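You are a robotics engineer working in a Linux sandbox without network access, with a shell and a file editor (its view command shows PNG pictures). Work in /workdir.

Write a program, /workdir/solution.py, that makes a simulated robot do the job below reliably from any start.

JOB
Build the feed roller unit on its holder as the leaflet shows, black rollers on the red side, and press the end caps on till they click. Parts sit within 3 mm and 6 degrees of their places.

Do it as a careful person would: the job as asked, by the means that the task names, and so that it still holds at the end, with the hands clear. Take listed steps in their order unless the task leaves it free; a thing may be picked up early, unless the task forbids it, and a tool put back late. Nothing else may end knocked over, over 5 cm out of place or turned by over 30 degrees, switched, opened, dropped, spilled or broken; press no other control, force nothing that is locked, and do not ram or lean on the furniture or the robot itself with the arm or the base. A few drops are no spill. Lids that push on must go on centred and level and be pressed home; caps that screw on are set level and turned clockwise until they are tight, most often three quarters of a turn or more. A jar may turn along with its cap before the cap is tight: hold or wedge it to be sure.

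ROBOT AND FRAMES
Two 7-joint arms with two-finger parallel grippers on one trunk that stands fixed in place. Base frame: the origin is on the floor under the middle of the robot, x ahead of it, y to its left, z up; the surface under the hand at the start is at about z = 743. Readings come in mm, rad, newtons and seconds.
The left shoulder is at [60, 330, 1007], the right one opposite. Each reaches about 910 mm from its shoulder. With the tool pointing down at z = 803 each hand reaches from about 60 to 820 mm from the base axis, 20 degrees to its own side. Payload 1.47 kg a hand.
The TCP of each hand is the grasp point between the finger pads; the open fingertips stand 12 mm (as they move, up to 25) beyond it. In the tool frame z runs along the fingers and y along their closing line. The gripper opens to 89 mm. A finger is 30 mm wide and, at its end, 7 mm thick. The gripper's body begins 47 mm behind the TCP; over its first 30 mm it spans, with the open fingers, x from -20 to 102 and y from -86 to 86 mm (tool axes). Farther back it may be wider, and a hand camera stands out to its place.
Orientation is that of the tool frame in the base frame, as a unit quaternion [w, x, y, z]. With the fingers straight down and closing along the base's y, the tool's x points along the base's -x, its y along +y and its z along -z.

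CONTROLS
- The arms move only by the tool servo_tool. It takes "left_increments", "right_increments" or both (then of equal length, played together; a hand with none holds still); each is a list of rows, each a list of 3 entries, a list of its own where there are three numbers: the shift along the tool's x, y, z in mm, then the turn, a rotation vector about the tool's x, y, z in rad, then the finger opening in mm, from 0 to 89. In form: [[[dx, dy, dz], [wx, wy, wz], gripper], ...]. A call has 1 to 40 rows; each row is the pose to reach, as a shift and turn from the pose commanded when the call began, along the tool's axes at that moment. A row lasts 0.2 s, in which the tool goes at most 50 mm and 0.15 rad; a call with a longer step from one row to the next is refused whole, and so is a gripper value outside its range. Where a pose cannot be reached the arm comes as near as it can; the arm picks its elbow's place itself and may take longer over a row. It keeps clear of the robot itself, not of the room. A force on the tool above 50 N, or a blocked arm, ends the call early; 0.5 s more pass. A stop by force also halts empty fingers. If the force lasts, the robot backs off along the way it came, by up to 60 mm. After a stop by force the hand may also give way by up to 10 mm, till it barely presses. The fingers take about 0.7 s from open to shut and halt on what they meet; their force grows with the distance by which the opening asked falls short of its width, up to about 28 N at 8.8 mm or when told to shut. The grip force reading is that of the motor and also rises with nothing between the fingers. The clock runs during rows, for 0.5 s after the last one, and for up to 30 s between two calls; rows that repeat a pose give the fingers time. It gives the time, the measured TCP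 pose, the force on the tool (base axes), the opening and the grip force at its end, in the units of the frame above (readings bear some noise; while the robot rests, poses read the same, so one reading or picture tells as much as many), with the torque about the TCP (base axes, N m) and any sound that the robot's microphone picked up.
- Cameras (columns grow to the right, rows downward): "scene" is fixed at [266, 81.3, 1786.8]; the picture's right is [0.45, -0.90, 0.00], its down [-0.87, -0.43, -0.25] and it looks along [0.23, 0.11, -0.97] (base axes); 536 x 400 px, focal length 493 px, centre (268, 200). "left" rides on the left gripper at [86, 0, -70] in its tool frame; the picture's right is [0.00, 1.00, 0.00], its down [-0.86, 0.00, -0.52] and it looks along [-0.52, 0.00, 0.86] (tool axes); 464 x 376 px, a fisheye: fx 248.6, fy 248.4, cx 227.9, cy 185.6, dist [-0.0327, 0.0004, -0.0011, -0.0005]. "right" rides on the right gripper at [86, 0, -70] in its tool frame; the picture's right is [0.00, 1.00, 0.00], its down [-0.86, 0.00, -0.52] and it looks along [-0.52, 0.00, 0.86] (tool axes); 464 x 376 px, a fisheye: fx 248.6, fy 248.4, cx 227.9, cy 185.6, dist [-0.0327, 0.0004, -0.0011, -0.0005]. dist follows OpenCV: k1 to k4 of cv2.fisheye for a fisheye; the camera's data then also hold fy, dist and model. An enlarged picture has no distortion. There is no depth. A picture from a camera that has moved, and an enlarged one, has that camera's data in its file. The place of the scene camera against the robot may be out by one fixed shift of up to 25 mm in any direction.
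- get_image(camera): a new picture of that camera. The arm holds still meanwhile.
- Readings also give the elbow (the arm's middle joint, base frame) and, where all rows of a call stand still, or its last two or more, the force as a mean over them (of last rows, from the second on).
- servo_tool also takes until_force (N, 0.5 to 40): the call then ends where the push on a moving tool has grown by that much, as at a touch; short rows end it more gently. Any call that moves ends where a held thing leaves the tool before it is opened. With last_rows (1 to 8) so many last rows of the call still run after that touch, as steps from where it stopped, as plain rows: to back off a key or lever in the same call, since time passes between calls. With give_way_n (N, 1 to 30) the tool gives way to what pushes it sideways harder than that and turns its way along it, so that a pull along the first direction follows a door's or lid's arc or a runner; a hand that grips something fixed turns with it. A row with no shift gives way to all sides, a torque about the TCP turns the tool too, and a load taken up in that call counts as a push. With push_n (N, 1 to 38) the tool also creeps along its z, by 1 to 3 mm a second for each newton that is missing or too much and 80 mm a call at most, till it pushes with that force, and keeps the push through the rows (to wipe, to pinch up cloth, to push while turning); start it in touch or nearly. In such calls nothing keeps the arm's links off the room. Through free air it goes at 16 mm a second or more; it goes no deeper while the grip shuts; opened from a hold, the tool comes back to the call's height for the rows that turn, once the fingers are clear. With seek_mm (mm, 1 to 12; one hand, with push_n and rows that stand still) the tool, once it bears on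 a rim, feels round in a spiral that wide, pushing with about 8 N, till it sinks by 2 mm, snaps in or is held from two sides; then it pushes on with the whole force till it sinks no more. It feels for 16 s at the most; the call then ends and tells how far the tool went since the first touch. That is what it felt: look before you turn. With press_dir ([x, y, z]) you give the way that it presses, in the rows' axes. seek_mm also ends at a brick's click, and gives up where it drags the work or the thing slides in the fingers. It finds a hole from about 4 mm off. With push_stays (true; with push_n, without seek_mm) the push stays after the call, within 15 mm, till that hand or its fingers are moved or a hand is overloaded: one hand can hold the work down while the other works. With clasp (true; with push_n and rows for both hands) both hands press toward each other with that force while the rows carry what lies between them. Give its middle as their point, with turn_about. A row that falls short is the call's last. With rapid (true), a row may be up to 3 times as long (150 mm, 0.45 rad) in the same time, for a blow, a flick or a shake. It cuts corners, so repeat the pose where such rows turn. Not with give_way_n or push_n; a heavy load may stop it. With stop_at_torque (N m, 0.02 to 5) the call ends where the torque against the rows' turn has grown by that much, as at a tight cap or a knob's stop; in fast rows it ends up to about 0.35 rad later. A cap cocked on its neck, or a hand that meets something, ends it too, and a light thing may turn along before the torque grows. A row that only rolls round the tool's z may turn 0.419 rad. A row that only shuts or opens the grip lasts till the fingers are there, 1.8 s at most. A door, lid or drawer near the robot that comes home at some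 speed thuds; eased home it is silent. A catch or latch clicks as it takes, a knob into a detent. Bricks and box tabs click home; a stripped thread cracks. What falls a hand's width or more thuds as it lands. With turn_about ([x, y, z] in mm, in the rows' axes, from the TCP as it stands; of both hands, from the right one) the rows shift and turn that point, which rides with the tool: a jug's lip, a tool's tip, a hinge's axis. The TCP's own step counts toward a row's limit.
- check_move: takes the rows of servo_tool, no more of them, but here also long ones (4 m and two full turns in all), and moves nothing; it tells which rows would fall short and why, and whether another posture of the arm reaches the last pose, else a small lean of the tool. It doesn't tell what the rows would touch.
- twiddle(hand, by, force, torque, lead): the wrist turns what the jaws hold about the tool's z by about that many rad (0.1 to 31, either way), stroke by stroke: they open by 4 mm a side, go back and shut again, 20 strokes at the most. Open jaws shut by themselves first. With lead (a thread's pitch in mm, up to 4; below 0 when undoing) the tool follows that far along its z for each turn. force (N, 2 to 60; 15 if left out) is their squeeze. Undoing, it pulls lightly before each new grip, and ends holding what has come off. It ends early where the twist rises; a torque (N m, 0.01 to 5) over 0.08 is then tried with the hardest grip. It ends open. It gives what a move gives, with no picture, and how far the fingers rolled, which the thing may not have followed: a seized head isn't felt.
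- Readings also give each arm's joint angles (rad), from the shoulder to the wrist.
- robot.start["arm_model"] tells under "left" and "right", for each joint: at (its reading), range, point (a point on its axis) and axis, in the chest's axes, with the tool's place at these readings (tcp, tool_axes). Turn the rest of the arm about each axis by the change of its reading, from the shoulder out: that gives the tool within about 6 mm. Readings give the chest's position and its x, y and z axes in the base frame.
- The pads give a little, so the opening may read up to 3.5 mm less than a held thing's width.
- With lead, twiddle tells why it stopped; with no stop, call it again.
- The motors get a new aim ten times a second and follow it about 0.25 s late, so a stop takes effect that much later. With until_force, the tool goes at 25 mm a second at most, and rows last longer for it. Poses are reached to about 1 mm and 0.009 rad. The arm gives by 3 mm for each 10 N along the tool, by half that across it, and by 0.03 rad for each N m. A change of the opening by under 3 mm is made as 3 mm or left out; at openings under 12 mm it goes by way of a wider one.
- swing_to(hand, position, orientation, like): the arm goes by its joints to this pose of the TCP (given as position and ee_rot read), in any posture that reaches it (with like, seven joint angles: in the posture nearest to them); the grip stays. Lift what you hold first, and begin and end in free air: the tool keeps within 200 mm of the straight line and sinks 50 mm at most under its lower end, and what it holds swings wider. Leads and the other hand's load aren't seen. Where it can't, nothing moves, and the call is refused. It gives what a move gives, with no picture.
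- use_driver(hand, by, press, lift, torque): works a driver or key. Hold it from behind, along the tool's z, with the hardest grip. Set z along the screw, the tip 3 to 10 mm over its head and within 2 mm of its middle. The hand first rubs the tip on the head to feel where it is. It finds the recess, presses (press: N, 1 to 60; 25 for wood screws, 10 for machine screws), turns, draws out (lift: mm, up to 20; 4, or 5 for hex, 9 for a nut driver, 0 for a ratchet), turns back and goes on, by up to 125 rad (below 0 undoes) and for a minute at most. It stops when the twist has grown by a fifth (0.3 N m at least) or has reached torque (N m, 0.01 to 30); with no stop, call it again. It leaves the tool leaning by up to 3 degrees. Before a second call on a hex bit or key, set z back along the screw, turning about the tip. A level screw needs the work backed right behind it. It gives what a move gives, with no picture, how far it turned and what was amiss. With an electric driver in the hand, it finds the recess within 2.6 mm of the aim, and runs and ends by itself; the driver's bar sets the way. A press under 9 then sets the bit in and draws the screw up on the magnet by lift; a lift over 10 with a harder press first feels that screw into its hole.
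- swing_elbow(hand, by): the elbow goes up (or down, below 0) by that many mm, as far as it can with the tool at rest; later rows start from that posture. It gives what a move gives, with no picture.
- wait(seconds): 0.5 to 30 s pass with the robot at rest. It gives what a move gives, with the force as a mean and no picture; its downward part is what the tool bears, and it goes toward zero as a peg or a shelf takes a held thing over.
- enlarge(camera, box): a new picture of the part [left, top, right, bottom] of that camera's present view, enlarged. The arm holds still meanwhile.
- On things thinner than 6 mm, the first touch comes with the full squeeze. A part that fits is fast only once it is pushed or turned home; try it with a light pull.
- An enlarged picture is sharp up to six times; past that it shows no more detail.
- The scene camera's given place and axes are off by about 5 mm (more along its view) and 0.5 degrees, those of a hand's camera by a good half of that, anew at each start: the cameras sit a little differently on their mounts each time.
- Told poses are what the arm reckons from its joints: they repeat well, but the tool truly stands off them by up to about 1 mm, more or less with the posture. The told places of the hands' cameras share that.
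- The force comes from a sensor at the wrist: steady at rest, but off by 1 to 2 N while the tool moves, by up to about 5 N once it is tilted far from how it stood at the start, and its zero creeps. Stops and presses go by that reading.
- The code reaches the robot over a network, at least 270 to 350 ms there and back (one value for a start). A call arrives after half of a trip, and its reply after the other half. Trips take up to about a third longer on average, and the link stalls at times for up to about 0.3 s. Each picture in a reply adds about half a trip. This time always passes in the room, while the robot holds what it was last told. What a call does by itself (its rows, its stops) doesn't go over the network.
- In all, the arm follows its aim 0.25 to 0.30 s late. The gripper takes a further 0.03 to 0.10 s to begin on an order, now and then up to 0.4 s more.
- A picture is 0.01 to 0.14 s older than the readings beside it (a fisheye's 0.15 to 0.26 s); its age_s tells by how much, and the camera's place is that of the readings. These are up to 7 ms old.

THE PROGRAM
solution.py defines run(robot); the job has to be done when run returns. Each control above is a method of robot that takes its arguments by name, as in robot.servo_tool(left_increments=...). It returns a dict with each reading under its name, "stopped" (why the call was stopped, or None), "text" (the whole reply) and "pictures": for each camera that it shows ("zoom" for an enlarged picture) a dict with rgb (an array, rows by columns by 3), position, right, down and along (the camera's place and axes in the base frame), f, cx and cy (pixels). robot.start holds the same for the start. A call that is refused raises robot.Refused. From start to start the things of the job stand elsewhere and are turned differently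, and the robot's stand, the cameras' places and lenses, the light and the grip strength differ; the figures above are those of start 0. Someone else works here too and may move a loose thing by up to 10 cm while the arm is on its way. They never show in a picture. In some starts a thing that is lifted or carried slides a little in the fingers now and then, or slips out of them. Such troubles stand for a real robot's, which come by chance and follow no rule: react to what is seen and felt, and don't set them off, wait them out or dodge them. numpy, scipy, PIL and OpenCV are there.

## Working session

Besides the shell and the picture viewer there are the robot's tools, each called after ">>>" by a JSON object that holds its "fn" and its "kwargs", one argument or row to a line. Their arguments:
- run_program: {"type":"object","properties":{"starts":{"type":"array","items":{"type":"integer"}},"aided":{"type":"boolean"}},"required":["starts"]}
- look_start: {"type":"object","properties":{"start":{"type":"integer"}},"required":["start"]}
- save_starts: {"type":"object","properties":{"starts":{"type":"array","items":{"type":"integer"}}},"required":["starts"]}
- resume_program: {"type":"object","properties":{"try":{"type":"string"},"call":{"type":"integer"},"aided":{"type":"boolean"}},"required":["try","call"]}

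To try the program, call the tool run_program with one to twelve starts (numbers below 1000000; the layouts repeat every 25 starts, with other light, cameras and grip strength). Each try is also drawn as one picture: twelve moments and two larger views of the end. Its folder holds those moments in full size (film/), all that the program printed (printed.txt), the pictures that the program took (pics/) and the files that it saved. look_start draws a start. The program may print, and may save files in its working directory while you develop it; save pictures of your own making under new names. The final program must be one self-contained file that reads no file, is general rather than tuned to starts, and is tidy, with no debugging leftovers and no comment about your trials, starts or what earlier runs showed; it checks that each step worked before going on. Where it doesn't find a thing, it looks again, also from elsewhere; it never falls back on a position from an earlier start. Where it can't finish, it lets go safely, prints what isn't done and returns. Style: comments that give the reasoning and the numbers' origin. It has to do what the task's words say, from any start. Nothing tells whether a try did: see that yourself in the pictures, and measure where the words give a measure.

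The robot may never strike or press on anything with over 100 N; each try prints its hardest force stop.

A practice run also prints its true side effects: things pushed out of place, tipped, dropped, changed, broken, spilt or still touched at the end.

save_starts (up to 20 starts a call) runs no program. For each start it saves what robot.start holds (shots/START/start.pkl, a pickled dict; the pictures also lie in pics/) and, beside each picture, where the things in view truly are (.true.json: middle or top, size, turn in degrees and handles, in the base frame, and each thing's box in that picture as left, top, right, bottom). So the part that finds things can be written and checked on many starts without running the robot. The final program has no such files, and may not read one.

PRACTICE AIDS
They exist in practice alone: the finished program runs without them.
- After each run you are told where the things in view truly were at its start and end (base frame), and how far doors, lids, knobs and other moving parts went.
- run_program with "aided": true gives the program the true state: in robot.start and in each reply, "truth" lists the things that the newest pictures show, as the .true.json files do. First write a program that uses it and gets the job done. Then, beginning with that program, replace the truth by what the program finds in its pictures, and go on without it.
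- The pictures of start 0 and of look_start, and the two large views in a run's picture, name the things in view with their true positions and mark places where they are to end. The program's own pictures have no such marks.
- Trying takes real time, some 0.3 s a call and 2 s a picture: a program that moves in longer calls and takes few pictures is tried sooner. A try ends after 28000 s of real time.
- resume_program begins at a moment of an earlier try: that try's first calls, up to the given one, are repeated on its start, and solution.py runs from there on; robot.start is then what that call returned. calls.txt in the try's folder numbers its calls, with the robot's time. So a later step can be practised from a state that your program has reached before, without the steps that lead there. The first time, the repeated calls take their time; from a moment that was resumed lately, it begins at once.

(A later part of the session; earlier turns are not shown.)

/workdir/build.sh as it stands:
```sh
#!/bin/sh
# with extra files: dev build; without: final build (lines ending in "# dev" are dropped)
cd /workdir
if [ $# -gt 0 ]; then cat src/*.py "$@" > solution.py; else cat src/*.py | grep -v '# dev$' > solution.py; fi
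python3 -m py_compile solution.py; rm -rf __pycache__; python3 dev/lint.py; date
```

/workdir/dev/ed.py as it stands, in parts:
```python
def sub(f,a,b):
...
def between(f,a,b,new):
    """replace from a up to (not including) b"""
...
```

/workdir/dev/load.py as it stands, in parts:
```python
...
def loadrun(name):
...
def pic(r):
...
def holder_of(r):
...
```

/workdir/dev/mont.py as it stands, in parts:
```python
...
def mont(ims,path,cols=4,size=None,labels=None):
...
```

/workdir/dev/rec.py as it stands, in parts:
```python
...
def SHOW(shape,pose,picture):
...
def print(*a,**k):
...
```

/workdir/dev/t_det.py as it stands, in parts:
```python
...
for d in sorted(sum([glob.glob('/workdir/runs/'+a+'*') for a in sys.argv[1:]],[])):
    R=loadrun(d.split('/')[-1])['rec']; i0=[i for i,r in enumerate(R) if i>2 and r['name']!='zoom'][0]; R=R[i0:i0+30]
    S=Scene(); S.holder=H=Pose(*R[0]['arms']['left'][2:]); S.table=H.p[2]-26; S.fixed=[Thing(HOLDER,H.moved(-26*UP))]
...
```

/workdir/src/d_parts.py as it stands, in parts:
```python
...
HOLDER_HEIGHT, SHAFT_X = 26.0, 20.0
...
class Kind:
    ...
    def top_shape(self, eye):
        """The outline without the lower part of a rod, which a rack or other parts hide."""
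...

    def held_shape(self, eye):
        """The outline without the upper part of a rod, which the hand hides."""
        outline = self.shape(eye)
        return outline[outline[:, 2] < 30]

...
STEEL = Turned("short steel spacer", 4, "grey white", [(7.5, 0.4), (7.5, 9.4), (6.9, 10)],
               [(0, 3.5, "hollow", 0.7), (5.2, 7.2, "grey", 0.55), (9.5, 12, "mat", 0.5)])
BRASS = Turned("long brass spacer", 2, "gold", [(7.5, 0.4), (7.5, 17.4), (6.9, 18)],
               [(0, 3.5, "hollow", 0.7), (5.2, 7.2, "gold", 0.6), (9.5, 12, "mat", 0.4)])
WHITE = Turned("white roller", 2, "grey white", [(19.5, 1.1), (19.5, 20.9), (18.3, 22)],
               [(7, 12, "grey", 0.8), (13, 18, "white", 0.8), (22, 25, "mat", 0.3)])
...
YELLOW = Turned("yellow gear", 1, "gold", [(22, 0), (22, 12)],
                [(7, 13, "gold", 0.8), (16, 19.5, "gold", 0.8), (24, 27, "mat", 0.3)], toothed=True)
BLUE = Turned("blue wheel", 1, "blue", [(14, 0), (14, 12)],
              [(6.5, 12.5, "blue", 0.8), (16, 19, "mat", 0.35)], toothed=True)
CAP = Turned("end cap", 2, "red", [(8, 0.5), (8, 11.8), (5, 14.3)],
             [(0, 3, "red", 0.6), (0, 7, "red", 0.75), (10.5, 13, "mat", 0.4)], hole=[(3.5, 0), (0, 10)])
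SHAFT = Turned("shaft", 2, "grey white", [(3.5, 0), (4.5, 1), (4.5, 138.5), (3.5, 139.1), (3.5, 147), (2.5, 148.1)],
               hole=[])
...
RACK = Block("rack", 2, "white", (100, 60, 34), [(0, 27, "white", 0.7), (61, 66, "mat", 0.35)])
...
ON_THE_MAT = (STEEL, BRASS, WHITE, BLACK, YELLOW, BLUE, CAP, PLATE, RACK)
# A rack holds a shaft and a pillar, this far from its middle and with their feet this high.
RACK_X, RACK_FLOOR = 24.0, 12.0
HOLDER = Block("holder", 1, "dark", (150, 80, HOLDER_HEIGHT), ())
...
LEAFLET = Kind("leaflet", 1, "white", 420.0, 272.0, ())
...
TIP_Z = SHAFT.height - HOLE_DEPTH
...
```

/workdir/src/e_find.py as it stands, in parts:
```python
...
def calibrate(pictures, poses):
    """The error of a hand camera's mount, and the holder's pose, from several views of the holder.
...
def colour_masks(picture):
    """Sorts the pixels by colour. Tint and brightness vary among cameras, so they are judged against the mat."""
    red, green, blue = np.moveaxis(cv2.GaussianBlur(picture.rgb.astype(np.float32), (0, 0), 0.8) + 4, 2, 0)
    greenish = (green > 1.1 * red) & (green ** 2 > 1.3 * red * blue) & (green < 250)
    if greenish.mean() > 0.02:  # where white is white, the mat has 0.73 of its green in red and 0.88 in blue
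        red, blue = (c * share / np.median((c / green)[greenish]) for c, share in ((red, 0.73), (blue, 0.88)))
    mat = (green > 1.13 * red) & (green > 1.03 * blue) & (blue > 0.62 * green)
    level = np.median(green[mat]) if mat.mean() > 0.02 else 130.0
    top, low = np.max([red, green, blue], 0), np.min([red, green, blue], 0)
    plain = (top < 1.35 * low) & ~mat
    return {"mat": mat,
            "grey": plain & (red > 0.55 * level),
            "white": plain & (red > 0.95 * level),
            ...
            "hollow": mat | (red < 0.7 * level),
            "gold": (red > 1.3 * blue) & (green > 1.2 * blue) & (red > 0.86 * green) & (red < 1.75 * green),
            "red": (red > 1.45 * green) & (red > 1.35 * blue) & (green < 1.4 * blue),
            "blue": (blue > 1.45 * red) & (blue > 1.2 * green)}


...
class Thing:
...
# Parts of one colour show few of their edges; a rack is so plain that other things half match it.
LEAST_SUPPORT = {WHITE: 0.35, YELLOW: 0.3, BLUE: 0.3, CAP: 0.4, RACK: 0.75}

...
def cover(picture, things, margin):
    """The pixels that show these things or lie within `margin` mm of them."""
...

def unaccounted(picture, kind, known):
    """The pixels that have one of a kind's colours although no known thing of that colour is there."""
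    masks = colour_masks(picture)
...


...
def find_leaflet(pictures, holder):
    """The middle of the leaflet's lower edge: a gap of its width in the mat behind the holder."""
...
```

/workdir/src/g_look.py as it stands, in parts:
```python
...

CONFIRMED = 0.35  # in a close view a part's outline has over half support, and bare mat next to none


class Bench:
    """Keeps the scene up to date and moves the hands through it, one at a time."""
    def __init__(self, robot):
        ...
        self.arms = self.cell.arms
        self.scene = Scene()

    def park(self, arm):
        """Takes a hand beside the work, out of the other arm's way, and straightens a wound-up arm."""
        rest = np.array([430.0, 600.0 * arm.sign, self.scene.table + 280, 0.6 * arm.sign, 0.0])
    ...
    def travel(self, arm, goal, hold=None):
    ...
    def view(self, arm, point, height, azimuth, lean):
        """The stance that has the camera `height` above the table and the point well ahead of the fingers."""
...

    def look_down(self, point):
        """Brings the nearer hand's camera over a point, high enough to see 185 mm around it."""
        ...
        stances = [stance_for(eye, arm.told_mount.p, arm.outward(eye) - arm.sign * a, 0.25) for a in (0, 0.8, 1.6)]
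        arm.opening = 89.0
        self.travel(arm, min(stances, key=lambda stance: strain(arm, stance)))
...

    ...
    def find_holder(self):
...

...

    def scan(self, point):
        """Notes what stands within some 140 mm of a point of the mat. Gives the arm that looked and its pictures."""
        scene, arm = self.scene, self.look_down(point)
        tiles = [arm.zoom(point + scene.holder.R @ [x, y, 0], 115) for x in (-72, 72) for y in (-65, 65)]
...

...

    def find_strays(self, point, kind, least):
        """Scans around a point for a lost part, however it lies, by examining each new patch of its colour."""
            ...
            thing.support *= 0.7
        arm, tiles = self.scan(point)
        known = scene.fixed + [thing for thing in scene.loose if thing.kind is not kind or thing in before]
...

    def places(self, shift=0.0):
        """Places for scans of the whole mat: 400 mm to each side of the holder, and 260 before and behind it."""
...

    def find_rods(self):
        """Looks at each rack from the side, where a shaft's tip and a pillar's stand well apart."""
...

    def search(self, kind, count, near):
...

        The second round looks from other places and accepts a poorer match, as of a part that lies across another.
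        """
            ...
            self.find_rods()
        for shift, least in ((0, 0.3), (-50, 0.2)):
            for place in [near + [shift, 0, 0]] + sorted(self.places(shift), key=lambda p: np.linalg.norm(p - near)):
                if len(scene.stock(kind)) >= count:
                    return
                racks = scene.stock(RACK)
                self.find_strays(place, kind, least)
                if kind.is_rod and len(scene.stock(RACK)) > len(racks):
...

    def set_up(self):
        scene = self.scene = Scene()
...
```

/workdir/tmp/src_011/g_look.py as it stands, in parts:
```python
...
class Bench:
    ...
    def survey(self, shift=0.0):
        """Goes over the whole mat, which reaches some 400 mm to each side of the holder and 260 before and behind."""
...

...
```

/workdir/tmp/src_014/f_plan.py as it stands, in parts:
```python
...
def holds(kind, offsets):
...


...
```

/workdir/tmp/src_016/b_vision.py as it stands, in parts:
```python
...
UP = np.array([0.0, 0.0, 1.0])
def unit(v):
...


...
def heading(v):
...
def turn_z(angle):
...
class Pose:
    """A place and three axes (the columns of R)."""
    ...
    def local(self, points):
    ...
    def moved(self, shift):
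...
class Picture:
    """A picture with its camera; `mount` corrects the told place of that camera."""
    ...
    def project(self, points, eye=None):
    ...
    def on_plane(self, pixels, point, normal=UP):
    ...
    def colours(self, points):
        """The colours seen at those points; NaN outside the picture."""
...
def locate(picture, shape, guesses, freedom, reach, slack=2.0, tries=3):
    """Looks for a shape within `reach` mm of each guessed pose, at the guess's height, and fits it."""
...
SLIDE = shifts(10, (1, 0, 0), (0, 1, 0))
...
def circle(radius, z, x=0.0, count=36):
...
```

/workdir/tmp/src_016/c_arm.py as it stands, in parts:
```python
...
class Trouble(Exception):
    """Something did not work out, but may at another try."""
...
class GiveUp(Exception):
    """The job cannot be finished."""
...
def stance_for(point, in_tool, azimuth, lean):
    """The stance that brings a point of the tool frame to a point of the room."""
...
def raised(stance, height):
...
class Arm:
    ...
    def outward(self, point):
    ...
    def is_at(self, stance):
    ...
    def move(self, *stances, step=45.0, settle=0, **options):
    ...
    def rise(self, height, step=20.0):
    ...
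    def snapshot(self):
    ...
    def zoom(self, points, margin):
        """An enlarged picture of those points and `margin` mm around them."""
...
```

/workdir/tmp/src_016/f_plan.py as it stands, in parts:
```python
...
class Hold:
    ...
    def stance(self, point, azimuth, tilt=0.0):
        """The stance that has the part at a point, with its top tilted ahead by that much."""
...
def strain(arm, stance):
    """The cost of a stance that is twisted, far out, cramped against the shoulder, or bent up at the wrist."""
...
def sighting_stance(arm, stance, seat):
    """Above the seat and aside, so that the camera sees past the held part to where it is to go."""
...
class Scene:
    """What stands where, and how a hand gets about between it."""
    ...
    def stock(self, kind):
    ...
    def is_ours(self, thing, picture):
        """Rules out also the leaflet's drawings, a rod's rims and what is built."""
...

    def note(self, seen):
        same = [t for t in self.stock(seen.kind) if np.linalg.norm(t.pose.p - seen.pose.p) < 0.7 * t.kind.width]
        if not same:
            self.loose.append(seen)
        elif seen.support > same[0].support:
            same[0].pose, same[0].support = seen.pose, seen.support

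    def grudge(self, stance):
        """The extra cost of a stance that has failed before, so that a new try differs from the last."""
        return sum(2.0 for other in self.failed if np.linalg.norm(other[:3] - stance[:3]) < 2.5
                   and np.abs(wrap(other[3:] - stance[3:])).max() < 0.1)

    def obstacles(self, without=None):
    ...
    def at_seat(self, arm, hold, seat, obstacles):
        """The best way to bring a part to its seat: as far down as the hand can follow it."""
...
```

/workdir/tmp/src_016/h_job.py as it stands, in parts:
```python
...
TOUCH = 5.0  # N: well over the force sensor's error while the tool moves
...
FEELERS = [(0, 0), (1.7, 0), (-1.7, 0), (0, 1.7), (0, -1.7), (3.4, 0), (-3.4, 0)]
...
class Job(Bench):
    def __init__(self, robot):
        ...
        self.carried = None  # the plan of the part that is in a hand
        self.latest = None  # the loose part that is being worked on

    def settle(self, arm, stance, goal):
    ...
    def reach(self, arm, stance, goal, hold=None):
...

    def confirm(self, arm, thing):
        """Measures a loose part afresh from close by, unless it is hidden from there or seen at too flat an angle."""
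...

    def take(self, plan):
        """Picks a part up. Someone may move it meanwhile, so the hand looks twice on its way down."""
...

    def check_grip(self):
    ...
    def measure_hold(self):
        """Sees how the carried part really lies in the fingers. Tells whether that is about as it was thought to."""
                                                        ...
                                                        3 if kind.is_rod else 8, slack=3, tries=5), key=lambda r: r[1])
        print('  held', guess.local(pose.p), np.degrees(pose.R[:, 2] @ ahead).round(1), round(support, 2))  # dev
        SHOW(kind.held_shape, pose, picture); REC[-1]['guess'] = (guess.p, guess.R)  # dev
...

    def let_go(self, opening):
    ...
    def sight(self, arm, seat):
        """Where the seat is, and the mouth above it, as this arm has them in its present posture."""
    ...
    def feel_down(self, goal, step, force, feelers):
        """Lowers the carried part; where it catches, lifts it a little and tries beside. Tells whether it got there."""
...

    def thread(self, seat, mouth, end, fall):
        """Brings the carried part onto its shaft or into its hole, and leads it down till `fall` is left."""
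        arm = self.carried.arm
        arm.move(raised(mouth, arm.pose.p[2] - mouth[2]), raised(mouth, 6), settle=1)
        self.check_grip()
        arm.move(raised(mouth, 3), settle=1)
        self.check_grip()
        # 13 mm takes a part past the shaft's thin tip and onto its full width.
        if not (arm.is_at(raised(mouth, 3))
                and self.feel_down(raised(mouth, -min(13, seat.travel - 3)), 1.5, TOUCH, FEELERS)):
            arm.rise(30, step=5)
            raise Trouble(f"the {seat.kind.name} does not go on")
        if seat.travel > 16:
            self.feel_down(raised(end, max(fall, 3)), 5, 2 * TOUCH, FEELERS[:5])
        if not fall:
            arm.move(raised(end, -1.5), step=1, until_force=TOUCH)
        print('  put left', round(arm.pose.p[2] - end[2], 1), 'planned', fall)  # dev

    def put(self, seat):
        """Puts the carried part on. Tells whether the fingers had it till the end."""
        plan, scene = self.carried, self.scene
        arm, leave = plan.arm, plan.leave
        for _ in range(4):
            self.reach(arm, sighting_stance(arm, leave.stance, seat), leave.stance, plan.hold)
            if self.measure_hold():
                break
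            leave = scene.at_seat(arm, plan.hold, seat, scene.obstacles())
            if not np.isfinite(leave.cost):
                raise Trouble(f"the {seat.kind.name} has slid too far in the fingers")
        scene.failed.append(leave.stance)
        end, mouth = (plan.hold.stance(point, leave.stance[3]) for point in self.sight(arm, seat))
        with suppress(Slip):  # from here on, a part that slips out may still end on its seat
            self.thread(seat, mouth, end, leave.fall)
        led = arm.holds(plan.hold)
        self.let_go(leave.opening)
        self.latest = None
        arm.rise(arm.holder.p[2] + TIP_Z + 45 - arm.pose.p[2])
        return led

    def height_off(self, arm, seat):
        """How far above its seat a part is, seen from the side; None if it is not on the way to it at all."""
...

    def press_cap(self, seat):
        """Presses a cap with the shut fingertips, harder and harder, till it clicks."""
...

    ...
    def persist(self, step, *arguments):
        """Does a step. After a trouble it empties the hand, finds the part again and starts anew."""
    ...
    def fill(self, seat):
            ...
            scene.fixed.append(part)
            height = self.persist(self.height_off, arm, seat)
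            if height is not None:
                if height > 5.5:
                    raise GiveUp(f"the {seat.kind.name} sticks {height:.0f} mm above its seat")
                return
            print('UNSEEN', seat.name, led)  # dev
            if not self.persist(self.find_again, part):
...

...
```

```bash
cd /workdir && cp -r src tmp/src_017 && cat > dev/e1.py <<'E'
from ed import *
# --- parts
sub('d_parts.py','''    def held_shape(self, eye):''','''    def seated_shape(self, eye):
        """The outline without what a shaft through the part's middle hides."""
        outline = self.top_shape(eye)
        toward, across, _ = (outline[:, :3] @ turn_z(heading(eye))).T
        return outline[self.is_rod | (toward > 0) | (np.abs(across) > SHAFT.width / 2)]

    def held_shape(self, eye):''')
sub('d_parts.py','''# A rack holds a shaft''','''ALIKE_IN_GLARE = ({YELLOW, WHITE}, {BRASS, STEEL})
# A rack holds a shaft''')
# --- find
sub('e_find.py','YELLOW: 0.3, BLUE: 0.3,','YELLOW: 0.25, BLUE: 0.25,')
sub('e_find.py','''def unaccounted(picture''','''def has_right_colour(picture, thing):
    """Whether a thing shows its own vivid colour and no other. A bush or a reflection makes up a tenth at most."""
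    masks, inside = colour_masks(picture), cover(picture, [thing], 0)
    return all((masks[colour][inside].sum() > 0.18 * inside.sum()) == (colour in thing.kind.colours)
               for colour in ("gold", "red", "blue"))


def unaccounted(picture''')
# --- plan
sub('f_plan.py','y < 360','y < 275')
between('f_plan.py','''    def note(self, seen):''','''    def grudge(''','''    def note(self, seen):
        """Adds a thing, or keeps the better of two views of it. Glare bleaches, so a view with colour is better."""
        for thing in self.loose:
            alike = thing.kind is seen.kind or {thing.kind, seen.kind} in ALIKE_IN_GLARE
            if alike and np.linalg.norm(thing.pose.p - seen.pose.p) < 0.7 * thing.kind.width:
                best = max(thing, seen, key=lambda view: ("gold" in view.kind.colours, view.support))
                thing.kind, thing.pose, thing.support = best.kind, best.pose, best.support
                return
        self.loose.append(seen)

''')
# --- look
sub('g_look.py','''next to none
''','''next to none
# Seen from straight above, a lamp may glare on the mat. Further rounds of scans look from this far aside.
SLANTS = (0, 170, -170)
''')
sub('g_look.py','''        self.scene = Scene()

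    def park''','''        self.scene = Scene()
        self.latest = None  # the loose part that is being worked on

    def park''')
between('g_look.py','''    def look_down(self, point):''','''        arm.opening = 89.0''','''    def look_down(self, point, slant=0):
        """Brings the nearer hand's camera over a point or `slant` mm aside, high enough to see 185 mm around it."""
        arm = min(self.arms, key=lambda a: np.linalg.norm(point - a.shoulder))
        above = np.r_[point[:2], self.scene.table + 380]
        stances = [stance_for(above + slant * turn_z(azimuth)[:, 1], arm.told_mount.p, azimuth, 0.25)
                   for azimuth in arm.outward(above) - arm.sign * np.array([0, 0.8, 1.6])]
''')
sub('g_look.py','def scan(self, point):','def scan(self, point, slant=0):')
sub('g_look.py','scene, arm = self.scene, self.look_down(point)','scene, arm = self.scene, self.look_down(point, slant)')
sub('g_look.py','def find_strays(self, point, kind, least):','def find_strays(self, point, slant, kind, least):')
sub('g_look.py','arm, tiles = self.scan(point)','arm, tiles = self.scan(point, slant)')
between('g_look.py','''    def places(self''','''    def find_rods''','''    def places(self, slant=0):
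        """Places for scans of the whole mat: 400 mm to each side of the holder, and 260 before and behind it.

        They shift a little from round to round, so that a picture's edge does not cut the same part again.
        """
        return [self.scene.holder([x - slant / 5, y - slant / 5, -HOLDER_HEIGHT])
                for x, y in ((290, 130), (290, -130), (0, -130), (0, 130), (-290, 130), (-290, -130))]

''')
sub('g_look.py','''The second round looks from other places and accepts a poorer match, as of a part that lies across another.''','''The last round accepts a poorer match, as that of a part which lies across another.''')
sub('g_look.py','''        for shift, least in ((0, 0.3), (-50, 0.2)):
            for place in [near + [shift, 0, 0]] + sorted(self.places(shift), key=lambda p: np.linalg.norm(p - near)):
''','''        for slant, least in [(slant, 0.3) for slant in SLANTS] + [(0, 0.2)]:
            for place in [near] + sorted(self.places(slant), key=lambda place: np.linalg.norm(place - near)):
''')
sub('g_look.py','self.find_strays(place, kind, least)','self.find_strays(place, slant, kind, least)')
s=open('/workdir/src/h_job.py').read(); conf=s[s.index('    def confirm(self'):s.index('    def take(self')]
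sub('h_job.py',conf,'')
sub('h_job.py','''        self.latest = None  # the loose part that is being worked on
''','')
between('g_look.py','''    def set_up(self):''',None,conf+'''    def survey(self):
        scene = self.scene
        pictures = [self.scan(place)[0].snapshot() for place in self.places()]
        scene.fixed.append(Thing(LEAFLET, find_leaflet(pictures, scene.holder)))
        scene.loose = [thing for thing in scene.loose if scene.is_ours(thing, None)]
        for slant in SLANTS[1:]:
            for place in self.places(slant):
                if any(len(scene.stock(kind)) < kind.count for kind in ON_THE_MAT):
                    self.scan(place, slant)
        print('SURVEY', [(t.kind.name[:7], t.pose.p[:2].round().tolist(), round(t.support, 2)) for t in scene.loose])  # dev
        # If more are seen than the kit has, one is a chance match, such as a shaft's end. That won't bear a new look.
        for thing in sorted(scene.loose, key=lambda thing: thing.support):
            if len(scene.stock(thing.kind)) > thing.kind.count and thing.kind is not RACK:
                with suppress(Trouble):
                    self.confirm(self.look_down(thing.pose.p), thing)
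        scene.loose = [thing for kind in ON_THE_MAT for thing in scene.stock(kind)[:kind.count]]
        self.find_rods()

    def set_up(self):
        scene = self.scene = Scene()
        self.find_holder()
        for arm in self.arms[::-1]:
            self.calibrate(arm)
        scene.fixed.append(Thing(HOLDER, scene.holder.moved(-HOLDER_HEIGHT * UP)))
        self.survey()
''')
# --- job
sub('h_job.py','''        print('  held', guess''','''        sight = unit(picture.eye.p - pose.p)
        if kind.is_rod and sight[2] > 0.8 and sight @ ahead > 0.1:
            # From above, a rod that has slid down looks like one that has swung ahead. But it leans in its rack
            # by only 2 mm at the foot, and it does not swing while it hangs, so more than that is a slide.
            foot = picture.on_plane(picture.project(pose.p), guess.p, ahead)
            if 2.6 / (sight @ ahead) < (guess.p - foot) @ up < 25:
                pose = Pose(foot, guess.R)
        print('  held', guess''')
between('h_job.py','''    def thread(self''','''    def press_cap(''','''    def thread(self, seat, mouth, end, fall):
        """Leads the carried part onto its shaft or into its hole, till `fall` is left. Tells whether it went on."""
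        arm = self.carried.arm
        arm.move(raised(mouth, arm.pose.p[2] - mouth[2]), raised(mouth, 9), settle=1)
        self.check_grip()
        arm.move(raised(mouth, 5), settle=1)
        self.check_grip()
        # 6 mm takes a rod past the chamfers, and 13 mm takes other parts past the shaft's thin tip.
        entered = raised(mouth, -6 if seat.kind.is_rod else -13)
        if not (arm.is_at(raised(mouth, 5)) and self.feel_down(entered, 1.5, TOUCH, FEELERS)):
            arm.rise(30, step=5)
            return False
        if seat.travel > 16:
            self.feel_down(raised(end, max(fall, 3)), 3 if seat.kind.is_rod else 5, 2 * TOUCH, FEELERS[:5])
        if not fall:
            arm.move(raised(end, -1.5), step=1, until_force=TOUCH)
        print('  put left', round(arm.pose.p[2] - end[2], 1), 'planned', fall)  # dev
        return True

    def line_up(self, seat):
        """Brings the carried part over its seat. If it has shifted in the fingers, the hand's stance is chosen anew."""
        plan, scene = self.carried, self.scene
        for _ in range(4):
            leave = scene.at_seat(plan.arm, plan.hold, seat, scene.obstacles())
            if not np.isfinite(leave.cost):
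                raise Trouble(f"the {seat.kind.name} has slid too far in the fingers")
            self.reach(plan.arm, sighting_stance(plan.arm, leave.stance, seat), leave.stance, plan.hold)
            if self.measure_hold():
                break
        return leave

    def put(self, seat):
        """Puts the carried part on. Tells whether the fingers had it till the end."""
        plan, arm = self.carried, self.carried.arm
        with suppress(Slip):  # a part that slips out on the last stretch may still end on its seat
            pass
        for _ in range(3):
            leave = self.line_up(seat)
            self.scene.failed.append(leave.stance)
            end, mouth = (plan.hold.stance(point, leave.stance[3]) for point in self.sight(arm, seat))
            with suppress(Slip):  # a part that slips out on this last stretch may still end on its seat
                if not self.thread(seat, mouth, end, leave.fall):
                    print('AGAIN', seat.name)  # dev
                    continue
            led = arm.holds(plan.hold)
            self.let_go(leave.opening)
            self.latest = None
            arm.rise(arm.holder.p[2] + TIP_Z + 45 - arm.pose.p[2])
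            return led
        raise Trouble(f"the {seat.kind.name} does not go on")

    def is_seated(self, arm, seat):
        """Looks from the side whether a part is on its seat, or else stuck on the way to it."""
        kind, home, heights = seat.kind, seat.pose(arm.holder), []
        arm.opening = 89.0
        for along in (0, np.copysign(60, seat.x)):
            eye = arm.holder([seat.x + along, 140, 255])
            stances = [stance_for(eye, arm.told_mount.p, heading(home.R[:, 0]) + a, 0) for a in (0, np.pi)]
            self.travel(arm, min(stances, key=lambda stance: strain(arm, stance)))
            for low in np.arange(0, seat.travel, 30):
                TAG[0] = 'inspect ' + seat.name[5:]  # dev
                picture = arm.zoom(home([[0, 0, low], [0, 0, low + 30]]) + kind.height * UP, kind.length / 2 + 12)
                guesses = [home.moved(height * UP) for height in np.arange(low, low + 30, 3)]
                pose, support = locate(picture, kind.seated_shape, guesses, SLIDE, 2.5, slack=2.5)
                # The part lies on the line of sight that fits; of that line, take the point over the seat.
                ray = pose([0, 0, kind.height]) - picture.eye.p
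                top = picture.eye.p + ray * ((home.p - picture.eye.p)[:2] @ ray[:2]) / (ray[:2] @ ray[:2])
                print('  seated', home.local(top) - kind.height * UP, round(support * has_right_colour(picture, Thing(kind, pose)), 2)); SHOW(kind.seated_shape, pose, picture)  # dev
                # A bush or the shaft's shoulder fits nearly as well as a small part does, so colour counts too.
                if support > 0.48 and has_right_colour(picture, Thing(kind, pose)):
                    heights.append(top[2] - kind.height - home.p[2])
                    # One view tells the height to 3 mm, and a cap stands 3 mm high till it is pressed.
                    if heights[-1] < (8 if kind is CAP else 5):
                        return True
        if heights:
            raise GiveUp(f"the {kind.name} sticks {min(heights):.0f} mm above its seat")
        return False

''')
sub('h_job.py','''        with suppress(Slip):  # a part that slips out on the last stretch may still end on its seat
            pass
''','')
sub('h_job.py','''            height = self.persist(self.height_off, arm, seat)
            if height is not None:
                if height > 5.5:
                    raise GiveUp(f"the {seat.kind.name} sticks {height:.0f} mm above its seat")
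                return
''','''            if self.persist(self.is_seated, arm, seat):
                return
''')
E
cd dev && python3 e1.py && cd .. && ./build.sh
cat > dev/p8.py <<'E'

def _build(self):
    self.set_up(); S=self.scene; ref=list(S.loose)
    for slant in SLANTS[1:]:
        S.loose=[t for t in ref if t.kind.is_rod]
        for place in self.places(slant): self.scan(place,slant)
        miss=[(t.kind.name,S.holder.local(t.pose.p)[:2].round().tolist()) for t in ref if not any(np.linalg.norm(t.pose.p-u.pose.p)<8 for u in S.stock(t.kind))]
        extra=[(t.kind.name,S.holder.local(t.pose.p)[:2].round().tolist(),round(t.support,2)) for t in S.loose if not any(u.kind is t.kind and np.linalg.norm(t.pose.p-u.pose.p)<8 for u in ref)]
        err=sorted(round(min(np.linalg.norm(t.pose.p-u.pose.p) for u in ref),1) for t in S.loose)[-4:]
        builtins.print(len(ref),slant,'miss',miss,'extra',extra,err)
Job.build=_build
E
./build.sh dev/rec.py dev/p8.py | tail -1
```

```text
long lines [] lines 1921
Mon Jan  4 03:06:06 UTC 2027
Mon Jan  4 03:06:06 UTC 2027
```

>>> {"fn": "run_program", "kwargs": {
  "starts": [60,53,58,51],
  "aided": true
}}

```text
start 60: the program ran to its end; ended at 421 s after 216 calls; force stops 0; side effects: none; picture: runs/018_start60/film.png
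truly, at the start (base frame, mm): roller shaft middle [726.0, 117.0, 831.0], turned -126.0 degrees; black pillar middle [698.0, 78.0, 807.0], turned -126.0 degrees; bearing plate middle [615.0, 169.0, 750.0], turned 102.0 degrees; short steel spacer middle [552.0, -112.0, 749.0], turned 7.0 degrees; black rubber roller middle [521.0, 180.0, 755.0], turned 169.0 degrees; short steel spacer middle [465.0, 26.0, 749.0], turned -26.0 degrees; black rubber roller middle [711.0, 277.0, 755.0], turned 108.0 degrees; long brass spacer middle [546.0, 11.0, 753.0], turned -113.0 degrees; yellow drive gear middle [541.0, 313.0, 750.0], turned -1.0 degrees; roller shaft middle [704.0, -250.0, 831.0], turned -97.0 degrees; black pillar middle [710.0, -202.0, 807.0], turned -97.0 degrees; bearing plate middle [500.0, -245.0, 750.0], turned -86.0 degrees; short steel spacer middle [588.0, 21.0, 749.0], turned 62.0 degrees; white pinch roller middle [638.0, -312.0, 755.0], turned 158.0 degrees; short steel spacer middle [435.0, -21.0, 749.0], turned 110.0 degrees; white pinch roller middle [441.0, -394.0, 755.0], turned 62.0 degrees
truly, at the end (base frame, mm): roller shaft middle [726.0, 117.0, 831.0], turned -126.0 degrees; black pillar middle [698.0, 78.0, 807.0], turned -126.0 degrees; bearing plate middle [615.0, 169.0, 750.0], turned 102.0 degrees; short steel spacer middle [552.0, -112.0, 749.0], turned 7.0 degrees; black rubber roller middle [521.0, 180.0, 755.0], turned 169.0 degrees; short steel spacer middle [465.0, 26.0, 749.0], turned -26.0 degrees; black rubber roller middle [711.0, 277.0, 755.0], turned 108.0 degrees; long brass spacer middle [546.0, 11.0, 753.0], turned -113.0 degrees; yellow drive gear middle [541.0, 313.0, 750.0], turned -1.0 degrees; roller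 shaft middle [704.0, -250.0, 831.0], turned -97.0 degrees; black pillar middle [710.0, -202.0, 807.0], turned -97.0 degrees; bearing plate middle [500.0, -245.0, 750.0], turned -86.0 degrees; short steel spacer middle [588.0, 21.0, 749.0], turned 62.0 degrees; white pinch roller middle [638.0, -312.0, 755.0], turned 158.0 degrees; short steel spacer middle [435.0, -21.0, 749.0], turned 110.0 degrees; white pinch roller middle [441.0, -394.0, 755.0], turned 62.0 degrees
21 170 miss [('rack', [149.0, -66.0])] extra [('rack', [163.0, -73.0], 0.77)] [1.6, 1.8, 2.3, 14.8]
21 -170 miss [] extra [('white roller', [346.0, 126.0], 0.38)] [2.0, 2.3, 2.5, 130.3]
The feed roller unit is built, and both end caps clicked.

start 53: the program ran to its end; ended at 296 s after 152 calls; force stops 0; side effects: none; picture: runs/018_start53/film.png
truly, at the start (base frame, mm): roller shaft middle [609.0, 363.0, 827.0], turned -47.0 degrees; black pillar middle [642.0, 329.0, 803.0], turned -47.0 degrees; bearing plate middle [505.0, 205.0, 746.0], turned -133.0 degrees; short steel spacer middle [789.0, -33.0, 745.0], turned 33.0 degrees; black rubber roller middle [672.0, 123.0, 751.0], turned -22.0 degrees; short steel spacer middle [765.0, 218.0, 745.0], turned -160.0 degrees; black rubber roller middle [651.0, 189.0, 751.0], turned 17.0 degrees; long brass spacer middle [546.0, 78.0, 749.0], turned 81.0 degrees; yellow drive gear middle [529.0, 448.0, 746.0], turned -42.0 degrees; roller shaft middle [679.0, -113.0, 827.0], turned -80.0 degrees; black pillar middle [671.0, -65.0, 803.0], turned -80.0 degrees; bearing plate middle [463.0, 30.0, 746.0], turned -111.0 degrees; short steel spacer middle [713.0, -3.0, 745.0], turned -83.0 degrees; white pinch roller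 middle [681.0, -183.0, 751.0], turned 31.0 degrees; short steel spacer middle [366.0, 146.0, 745.0], turned 97.0 degrees; white pinch roller middle [593.0, -223.0, 751.0], turned 15.0 degrees
truly, at the end (base frame, mm): roller shaft middle [609.0, 363.0, 827.0], turned -47.0 degrees; black pillar middle [642.0, 329.0, 803.0], turned -47.0 degrees; bearing plate middle [505.0, 205.0, 746.0], turned -133.0 degrees; short steel spacer middle [789.0, -33.0, 745.0], turned 33.0 degrees; black rubber roller middle [672.0, 123.0, 751.0], turned -22.0 degrees; short steel spacer middle [765.0, 218.0, 745.0], turned -160.0 degrees; black rubber roller middle [651.0, 189.0, 751.0], turned 17.0 degrees; long brass spacer middle [546.0, 78.0, 749.0], turned 81.0 degrees; yellow drive gear middle [529.0, 448.0, 746.0], turned -42.0 degrees; roller shaft middle [679.0, -113.0, 827.0], turned -80.0 degrees; black pillar middle [671.0, -65.0, 803.0], turned -80.0 degrees; bearing plate middle [463.0, 30.0, 746.0], turned -111.0 degrees; short steel spacer middle [713.0, -3.0, 745.0], turned -83.0 degrees; white pinch roller middle [681.0, -183.0, 751.0], turned 31.0 degrees; short steel spacer middle [366.0, 146.0, 745.0], turned 97.0 degrees; white pinch roller middle [593.0, -223.0, 751.0], turned 15.0 degrees
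22 170 miss [] extra [] [2.7, 3.0, 3.3, 3.3]
22 -170 miss [] extra [('long brass spacer', [343.0, 37.0], 0.51)] [4.8, 5.2, 5.2, 32.9]
The feed roller unit is built, and both end caps clicked.

start 58: the program ran to its end; ended at 289 s after 149 calls; force stops 0; side effects: none; picture: runs/018_start58/film.png
truly, at the start (base frame, mm): roller shaft middle [726.0, 48.0, 816.0], turned -96.0 degrees; black pillar middle [721.0, 0.0, 792.0], turned -96.0 degrees; bearing plate middle [605.0, 56.0, 736.0], turned 178.0 degrees; short steel spacer middle [558.0, 155.0, 735.0], turned -56.0 degrees; black rubber roller middle [696.0, -73.0, 741.0], turned -154.0 degrees; short steel spacer middle [653.0, -191.0, 735.0], turned 159.0 degrees; black rubber roller middle [463.0, -122.0, 741.0], turned 40.0 degrees; long brass spacer middle [468.0, -284.0, 739.0], turned 69.0 degrees; yellow drive gear middle [469.0, 122.0, 736.0], turned -180.0 degrees; roller shaft middle [626.0, -410.0, 816.0], turned -85.0 degrees; black pillar middle [622.0, -362.0, 792.0], turned -85.0 degrees; bearing plate middle [695.0, -244.0, 736.0], turned -93.0 degrees; short steel spacer middle [524.0, -99.0, 735.0], turned 155.0 degrees; white pinch roller middle [506.0, -213.0, 741.0], turned -25.0 degrees; short steel spacer middle [372.0, -394.0, 735.0], turned -7.0 degrees; white pinch roller middle [487.0, -432.0, 741.0], turned -14.0 degrees
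truly, at the end (base frame, mm): roller shaft middle [726.0, 48.0, 816.0], turned -96.0 degrees; black pillar middle [721.0, 0.0, 792.0], turned -96.0 degrees; bearing plate middle [605.0, 56.0, 736.0], turned 178.0 degrees; short steel spacer middle [558.0, 155.0, 735.0], turned -56.0 degrees; black rubber roller middle [696.0, -73.0, 741.0], turned -154.0 degrees; short steel spacer middle [653.0, -191.0, 735.0], turned 159.0 degrees; black rubber roller middle [463.0, -122.0, 741.0], turned 40.0 degrees; long brass spacer middle [468.0, -284.0, 739.0], turned 69.0 degrees; yellow drive gear middle [469.0, 122.0, 736.0], turned -180.0 degrees; roller shaft middle [626.0, -410.0, 816.0], turned -85.0 degrees; black pillar middle [622.0, -362.0, 792.0], turned -85.0 degrees; bearing plate middle [695.0, -244.0, 736.0], turned -93.0 degrees; short steel spacer middle [524.0, -99.0, 735.0], turned 155.0 degrees; white pinch roller middle [506.0, -213.0, 741.0], turned -25.0 degrees; short steel spacer middle [372.0, -394.0, 735.0], turned -7.0 degrees; white pinch roller middle [487.0, -432.0, 741.0], turned -14.0 degrees
22 170 miss [] extra [('end cap', [15.0, 55.0], 0.32)] [2.0, 2.2, 2.7, 13.0]
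22 -170 miss [] extra [('long brass spacer', [223.0, 160.0], 0.5)] [1.6, 2.2, 2.2, 32.5]
The feed roller unit is built, and both end caps clicked.

start 51: the program ran to its end; ended at 267 s after 143 calls; force stops 0; side effects: none; picture: runs/018_start51/film.png
truly, at the start (base frame, mm): roller shaft middle [514.0, 297.0, 835.0], turned -86.0 degrees; black pillar middle [517.0, 249.0, 811.0], turned -86.0 degrees; bearing plate middle [399.0, 238.0, 755.0], turned 115.0 degrees; short steel spacer middle [455.0, 385.0, 754.0], turned 113.0 degrees; black rubber roller middle [404.0, 364.0, 760.0], turned -81.0 degrees; short steel spacer middle [724.0, 75.0, 754.0], turned 55.0 degrees; black rubber roller middle [691.0, 343.0, 760.0], turned -23.0 degrees; long brass spacer middle [604.0, 266.0, 758.0], turned -122.0 degrees; yellow drive gear middle [660.0, 209.0, 755.0], turned 117.0 degrees; roller shaft middle [653.0, -148.0, 835.0], turned -90.0 degrees; black pillar middle [653.0, -100.0, 811.0], turned -90.0 degrees; bearing plate middle [501.0, -30.0, 755.0], turned 120.0 degrees; short steel spacer middle [649.0, 125.0, 754.0], turned 168.0 degrees; white pinch roller middle [493.0, 90.0, 760.0], turned -136.0 degrees; short steel spacer middle [517.0, 189.0, 754.0], turned 142.0 degrees; white pinch roller middle [460.0, -250.0, 760.0], turned 82.0 degrees
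truly, at the end (base frame, mm): roller shaft middle [514.0, 297.0, 835.0], turned -86.0 degrees; black pillar middle [517.0, 249.0, 811.0], turned -86.0 degrees; bearing plate middle [399.0, 238.0, 755.0], turned 115.0 degrees; short steel spacer middle [455.0, 385.0, 754.0], turned 113.0 degrees; black rubber roller middle [404.0, 364.0, 760.0], turned -81.0 degrees; short steel spacer middle [724.0, 75.0, 754.0], turned 55.0 degrees; black rubber roller middle [691.0, 343.0, 760.0], turned -23.0 degrees; long brass spacer middle [604.0, 266.0, 758.0], turned -122.0 degrees; yellow drive gear middle [660.0, 209.0, 755.0], turned 117.0 degrees; roller shaft middle [653.0, -148.0, 835.0], turned -90.0 degrees; black pillar middle [653.0, -100.0, 811.0], turned -90.0 degrees; bearing plate middle [501.0, -30.0, 755.0], turned 120.0 degrees; short steel spacer middle [649.0, 125.0, 754.0], turned 168.0 degrees; white pinch roller middle [493.0, 90.0, 760.0], turned -136.0 degrees; short steel spacer middle [517.0, 189.0, 754.0], turned 142.0 degrees; white pinch roller middle [460.0, -250.0, 760.0], turned 82.0 degrees
22 170 miss [] extra [] [1.0, 2.1, 2.2, 2.4]
22 -170 miss [] extra [] [1.5, 1.7, 2.0, 2.5]
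The feed roller unit is built, and both end caps clicked.
```

```bash
cd /workdir/dev && cat > q.py <<'E'
from load import *
L=loadrun('018_start60'); g=np.array([541,313,756.])
ims=[];tags=[]
for r in L['rec']:
    if r['n']>135: break
    P=Picture(dict(r['pic'],rgb=np.zeros((464 if r['name']=='zoom' else 376,464,3),np.uint8)))
    if P.eye.local(g)[2]>0 and P.inside(P.project(g),12):
        P=pic(r); m=colour_masks(P); c=np.nanmedian(P.colours(g+circle(12,0)[:,:3]),0); mt=np.nanmedian(P.colours(g+[0,-50,-12]+circle(8,0)[:,:3]),0)
        print(r['n'],r['name'],(P.eye.p-g).round(),c,mt)
        ims+=[P.rgb]; tags+=[str(r['n'])]
mont(ims[:12],'/workdir/tmp/a.png',6,300,tags[:12])
E
python3 q.py
```

```text
1 left [-205. -126.  373.] [255. 255. 217.] [206.5 247.  211. ]
2 right [-271. -474.  407.] [242.  241.  163.5] [162. 200. 171.]
33 zoom [-11. -63. 374.] [255. 255. 242.] [215. 255. 227.]
35 zoom [-11. -63. 374.] [255. 255. 230.] [205.  252.  216.5]
36 zoom [-11. -63. 374.] [255. 255. 235.] [208.5 255.  220.5]
37 left [-11. -63. 374.] [255. 255. 124.] [151.5 191.  161. ]
43 left [248. -84. 375.] [255. 255. 131.] [161.5 201.  169. ]
51 right [ 222. -374.  370.] [232. 223. 117.] [130. 169. 143.]
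74 zoom [ 56.  68. 375.] [255. 255. 227.] [199. 247. 211.]
75 zoom [ 56.  68. 375.] [255. 255. 214.] [188. 234. 199.]
104 zoom [-176. -132.  374.] [255. 255. 180.] [186. 226. 192.]
106 zoom [-176. -132.  374.] [255. 255. 244.] [219. 255. 227.]
107 zoom [-176. -132.  374.] [255.  255.  244.5] [nan nan nan]/workdir/dev/q.py:8: RuntimeWarning: All-NaN slice encountered
  P=pic(r); m=colour_masks(P); c=np.nanmedian(P.colours(g+circle(12,0)[:,:3]),0); mt=np.nanmedian(P.colours(g+[0,-50,-12]+circle(8,0)[:,:3]),0)
```

View /workdir/tmp/a.png

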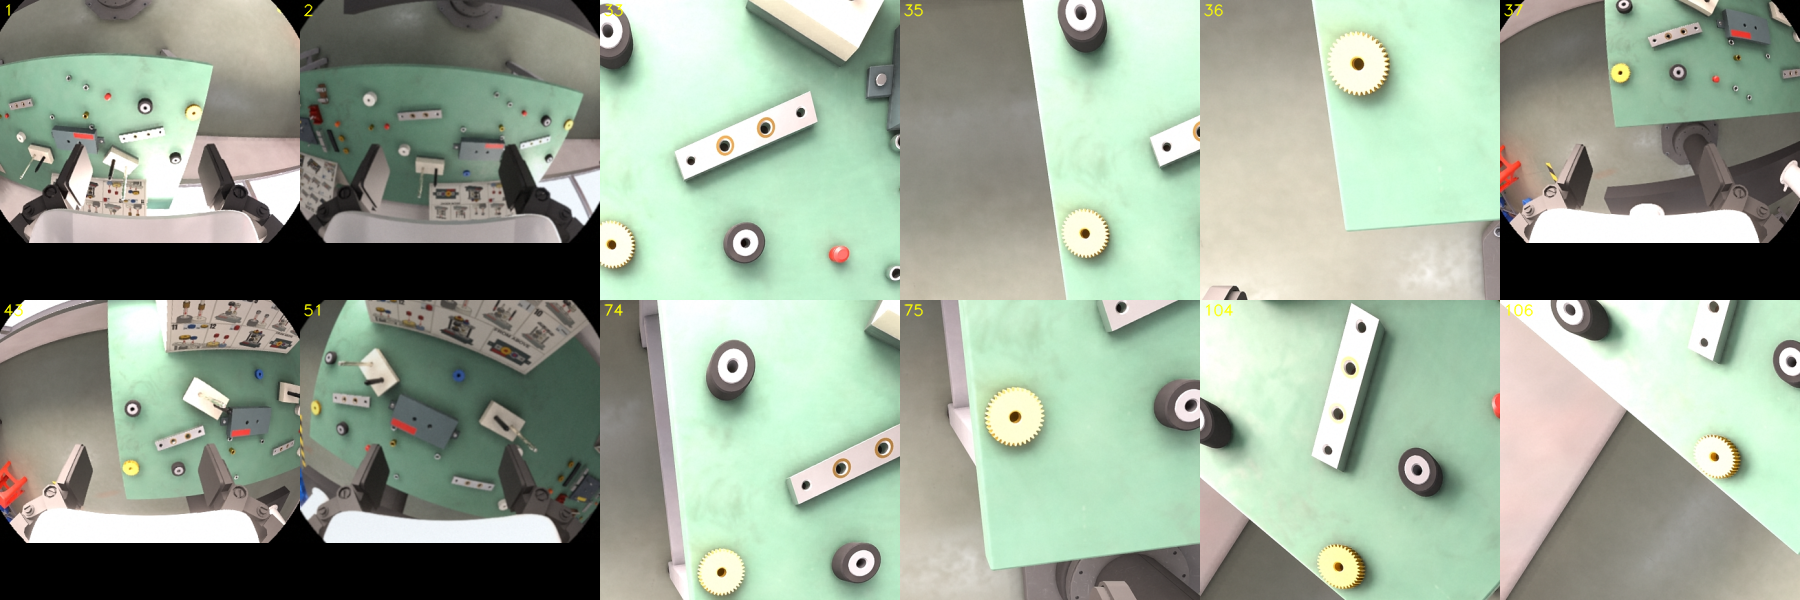

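```bash
cd /workdir/dev; cat > q.py <<'E'
from load import *
from multiprocessing import Pool
def one(d):
    out=[]; L=loadrun(d); S=[eval(l[7:]) for l in open(f'/workdir/runs/{d}/log.txt') if l.startswith('SURVEY')][0]
    T=[(k,p) for k,p,s in S if k in('white r','yellow ') and not (k=='white r' and s<0.4)]+([('yellow ',[541,313])] if d.endswith('60') else [])
    for r in L['rec']:
        if r['name']!='zoom' or r['tag'] or not 32<r['n']<(220 if d.startswith('018') else 72): continue
        P=pic(r); tb=holder_of(r).p[2]-26; m=None
        for k,p in T:
            kind=WHITE if k=='white r' else YELLOW; top=np.r_[p,tb+kind.height]
            if P.eye.local(top)[2]>0 and P.inside(P.project(top),40):
                m=m or colour_masks(P)
                def share(mask,a,b):
                    px=P.project(top+np.vstack([circle(q,0,count=int(6*q)+1)[:,:3] for q in np.arange(a+.25,b,.5)])).round().astype(int).clip(0,463); return mask[px[:,1],px[:,0]].mean()
                sup=[locate(P,K.shape,[Pose(P.on_plane(P.project(top),(tb+K.height)*UP)-K.height*UP)],SLIDE,3)[1] for K in (WHITE,YELLOW)]
                out.append((k,share(m['gold'],0,6),share(P.rgb[...,:2].min(2)>248,7,17),*sup))
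    return out
with Pool(2) as p: O=sum(p.map(one,[d.split('/')[-1] for d in sorted(glob.glob('/workdir/runs/01[4678]*'))]),[])
for k in('white r','yellow '):
    for c in (0,1):
        v=np.array([o[1:] for o in O if o[0]==k and (o[2]>0.5)==c])
        if len(v): print(k,'clipped',c,len(v),'bore',np.percentile(v[:,0],[0,5,50,95,100]),'Wsup',np.percentile(v[:,2],[0,5,50,95,100]),'Ysup',np.percentile(v[:,3],[0,5,50,95,100]))
E
python3 q.py
```

```text
white r clipped 0 143 bore [0.   0.   0.   0.14 0.19] Wsup [0.47 0.5  0.59 0.73 0.76] Ysup [0.36 0.47 0.55 0.66 0.7 ]
white r clipped 1 46 bore [0.   0.   0.   0.17 0.18] Wsup [0.45 0.5  0.59 0.71 0.73] Ysup [0.3  0.41 0.53 0.67 0.7 ]
yellow  clipped 0 59 bore [0.87 0.9  1.   1.   1.  ] Wsup [0.2  0.23 0.3  0.35 0.38] Ysup [0.33 0.36 0.52 0.75 0.81]
yellow  clipped 1 32 bore [0.55 0.62 0.75 1.   1.  ] Wsup [0.24 0.27 0.33 0.44 0.48] Ysup [0.48 0.48 0.62 0.71 0.73]
```

```bash
cd /workdir && cat > dev/e1.py <<'E'
from ed import *
sub('d_parts.py','''[(7, 13, "gold", 0.8), (16, 19.5, "gold", 0.8), (24, 27, "mat", 0.3)], toothed=True)''','''[(0, 6, "gold", 0.4), (7, 13, "yellow", 0.8), (16, 19.5, "yellow", 0.8), (24, 27, "mat", 0.3)],
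                toothed=True)''')
between('e_find.py','''    greenish = (green > 1.1''','''    if greenish.mean()''','''    # In bright light a yellow top burns out just as a white one does; only its shaded bore stays gold.
    burnt_out = np.minimum(red, green) > 252
    greenish = (green > 1.1 * red) & (green ** 2 > 1.3 * red * blue) & (green < 250)
''')
between('e_find.py','''    return {"mat": mat,''','''            "dark"''','''    gold = (red > 1.3 * blue) & (green > 1.2 * blue) & (red > 0.86 * green) & (red < 1.75 * green)
    return {"mat": mat,
            "grey": plain & (red > 0.55 * level),
            "white": plain & ((red > 0.95 * level) | burnt_out),
''')
sub('e_find.py','''            "gold": (red > 1.3 * blue) & (green > 1.2 * blue) & (red > 0.86 * green) & (red < 1.75 * green),
''','''            "gold": gold,
            "yellow": gold | burnt_out,
''')
sub('e_find.py','WHITE: 0.35,','WHITE: 0.4,')
E
cd dev && python3 e1.py && cd .. && ./build.sh && cd dev && python3 - <<'E'
s=open('t_det.py').read()
s=s.replace("R=R[i0:i0+30]","i0-=4*(d.split('/')[-1]>'017'); R=R[i0:i0+30]")
open('t_det.py','w').write(s)
E
(python3 t_det.py 014 016 > ../tmp/d1.txt & python3 t_det.py 017 018 > ../tmp/d2.txt; wait; cat ../tmp/d1.txt ../tmp/d2.txt)
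```

```text
long lines [] lines 1926
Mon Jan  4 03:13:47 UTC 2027Traceback (most recent call last):
  File "/workdir/dev/t_det.py", line 11, in <module>
    L,q=find_leaflet([pic(r) for r in R if r['name']!='zoom'],H); S.fixed.append(Thing(LEAFLET,L))
    ^^^
TypeError: cannot unpack non-iterable Pose object
Traceback (most recent call last):
  File "/workdir/dev/t_det.py", line 11, in <module>
    L,q=find_leaflet([pic(r) for r in R if r['name']!='zoom'],H); S.fixed.append(Thing(LEAFLET,L))
    ^^^
TypeError: cannot unpack non-iterable Pose object
```

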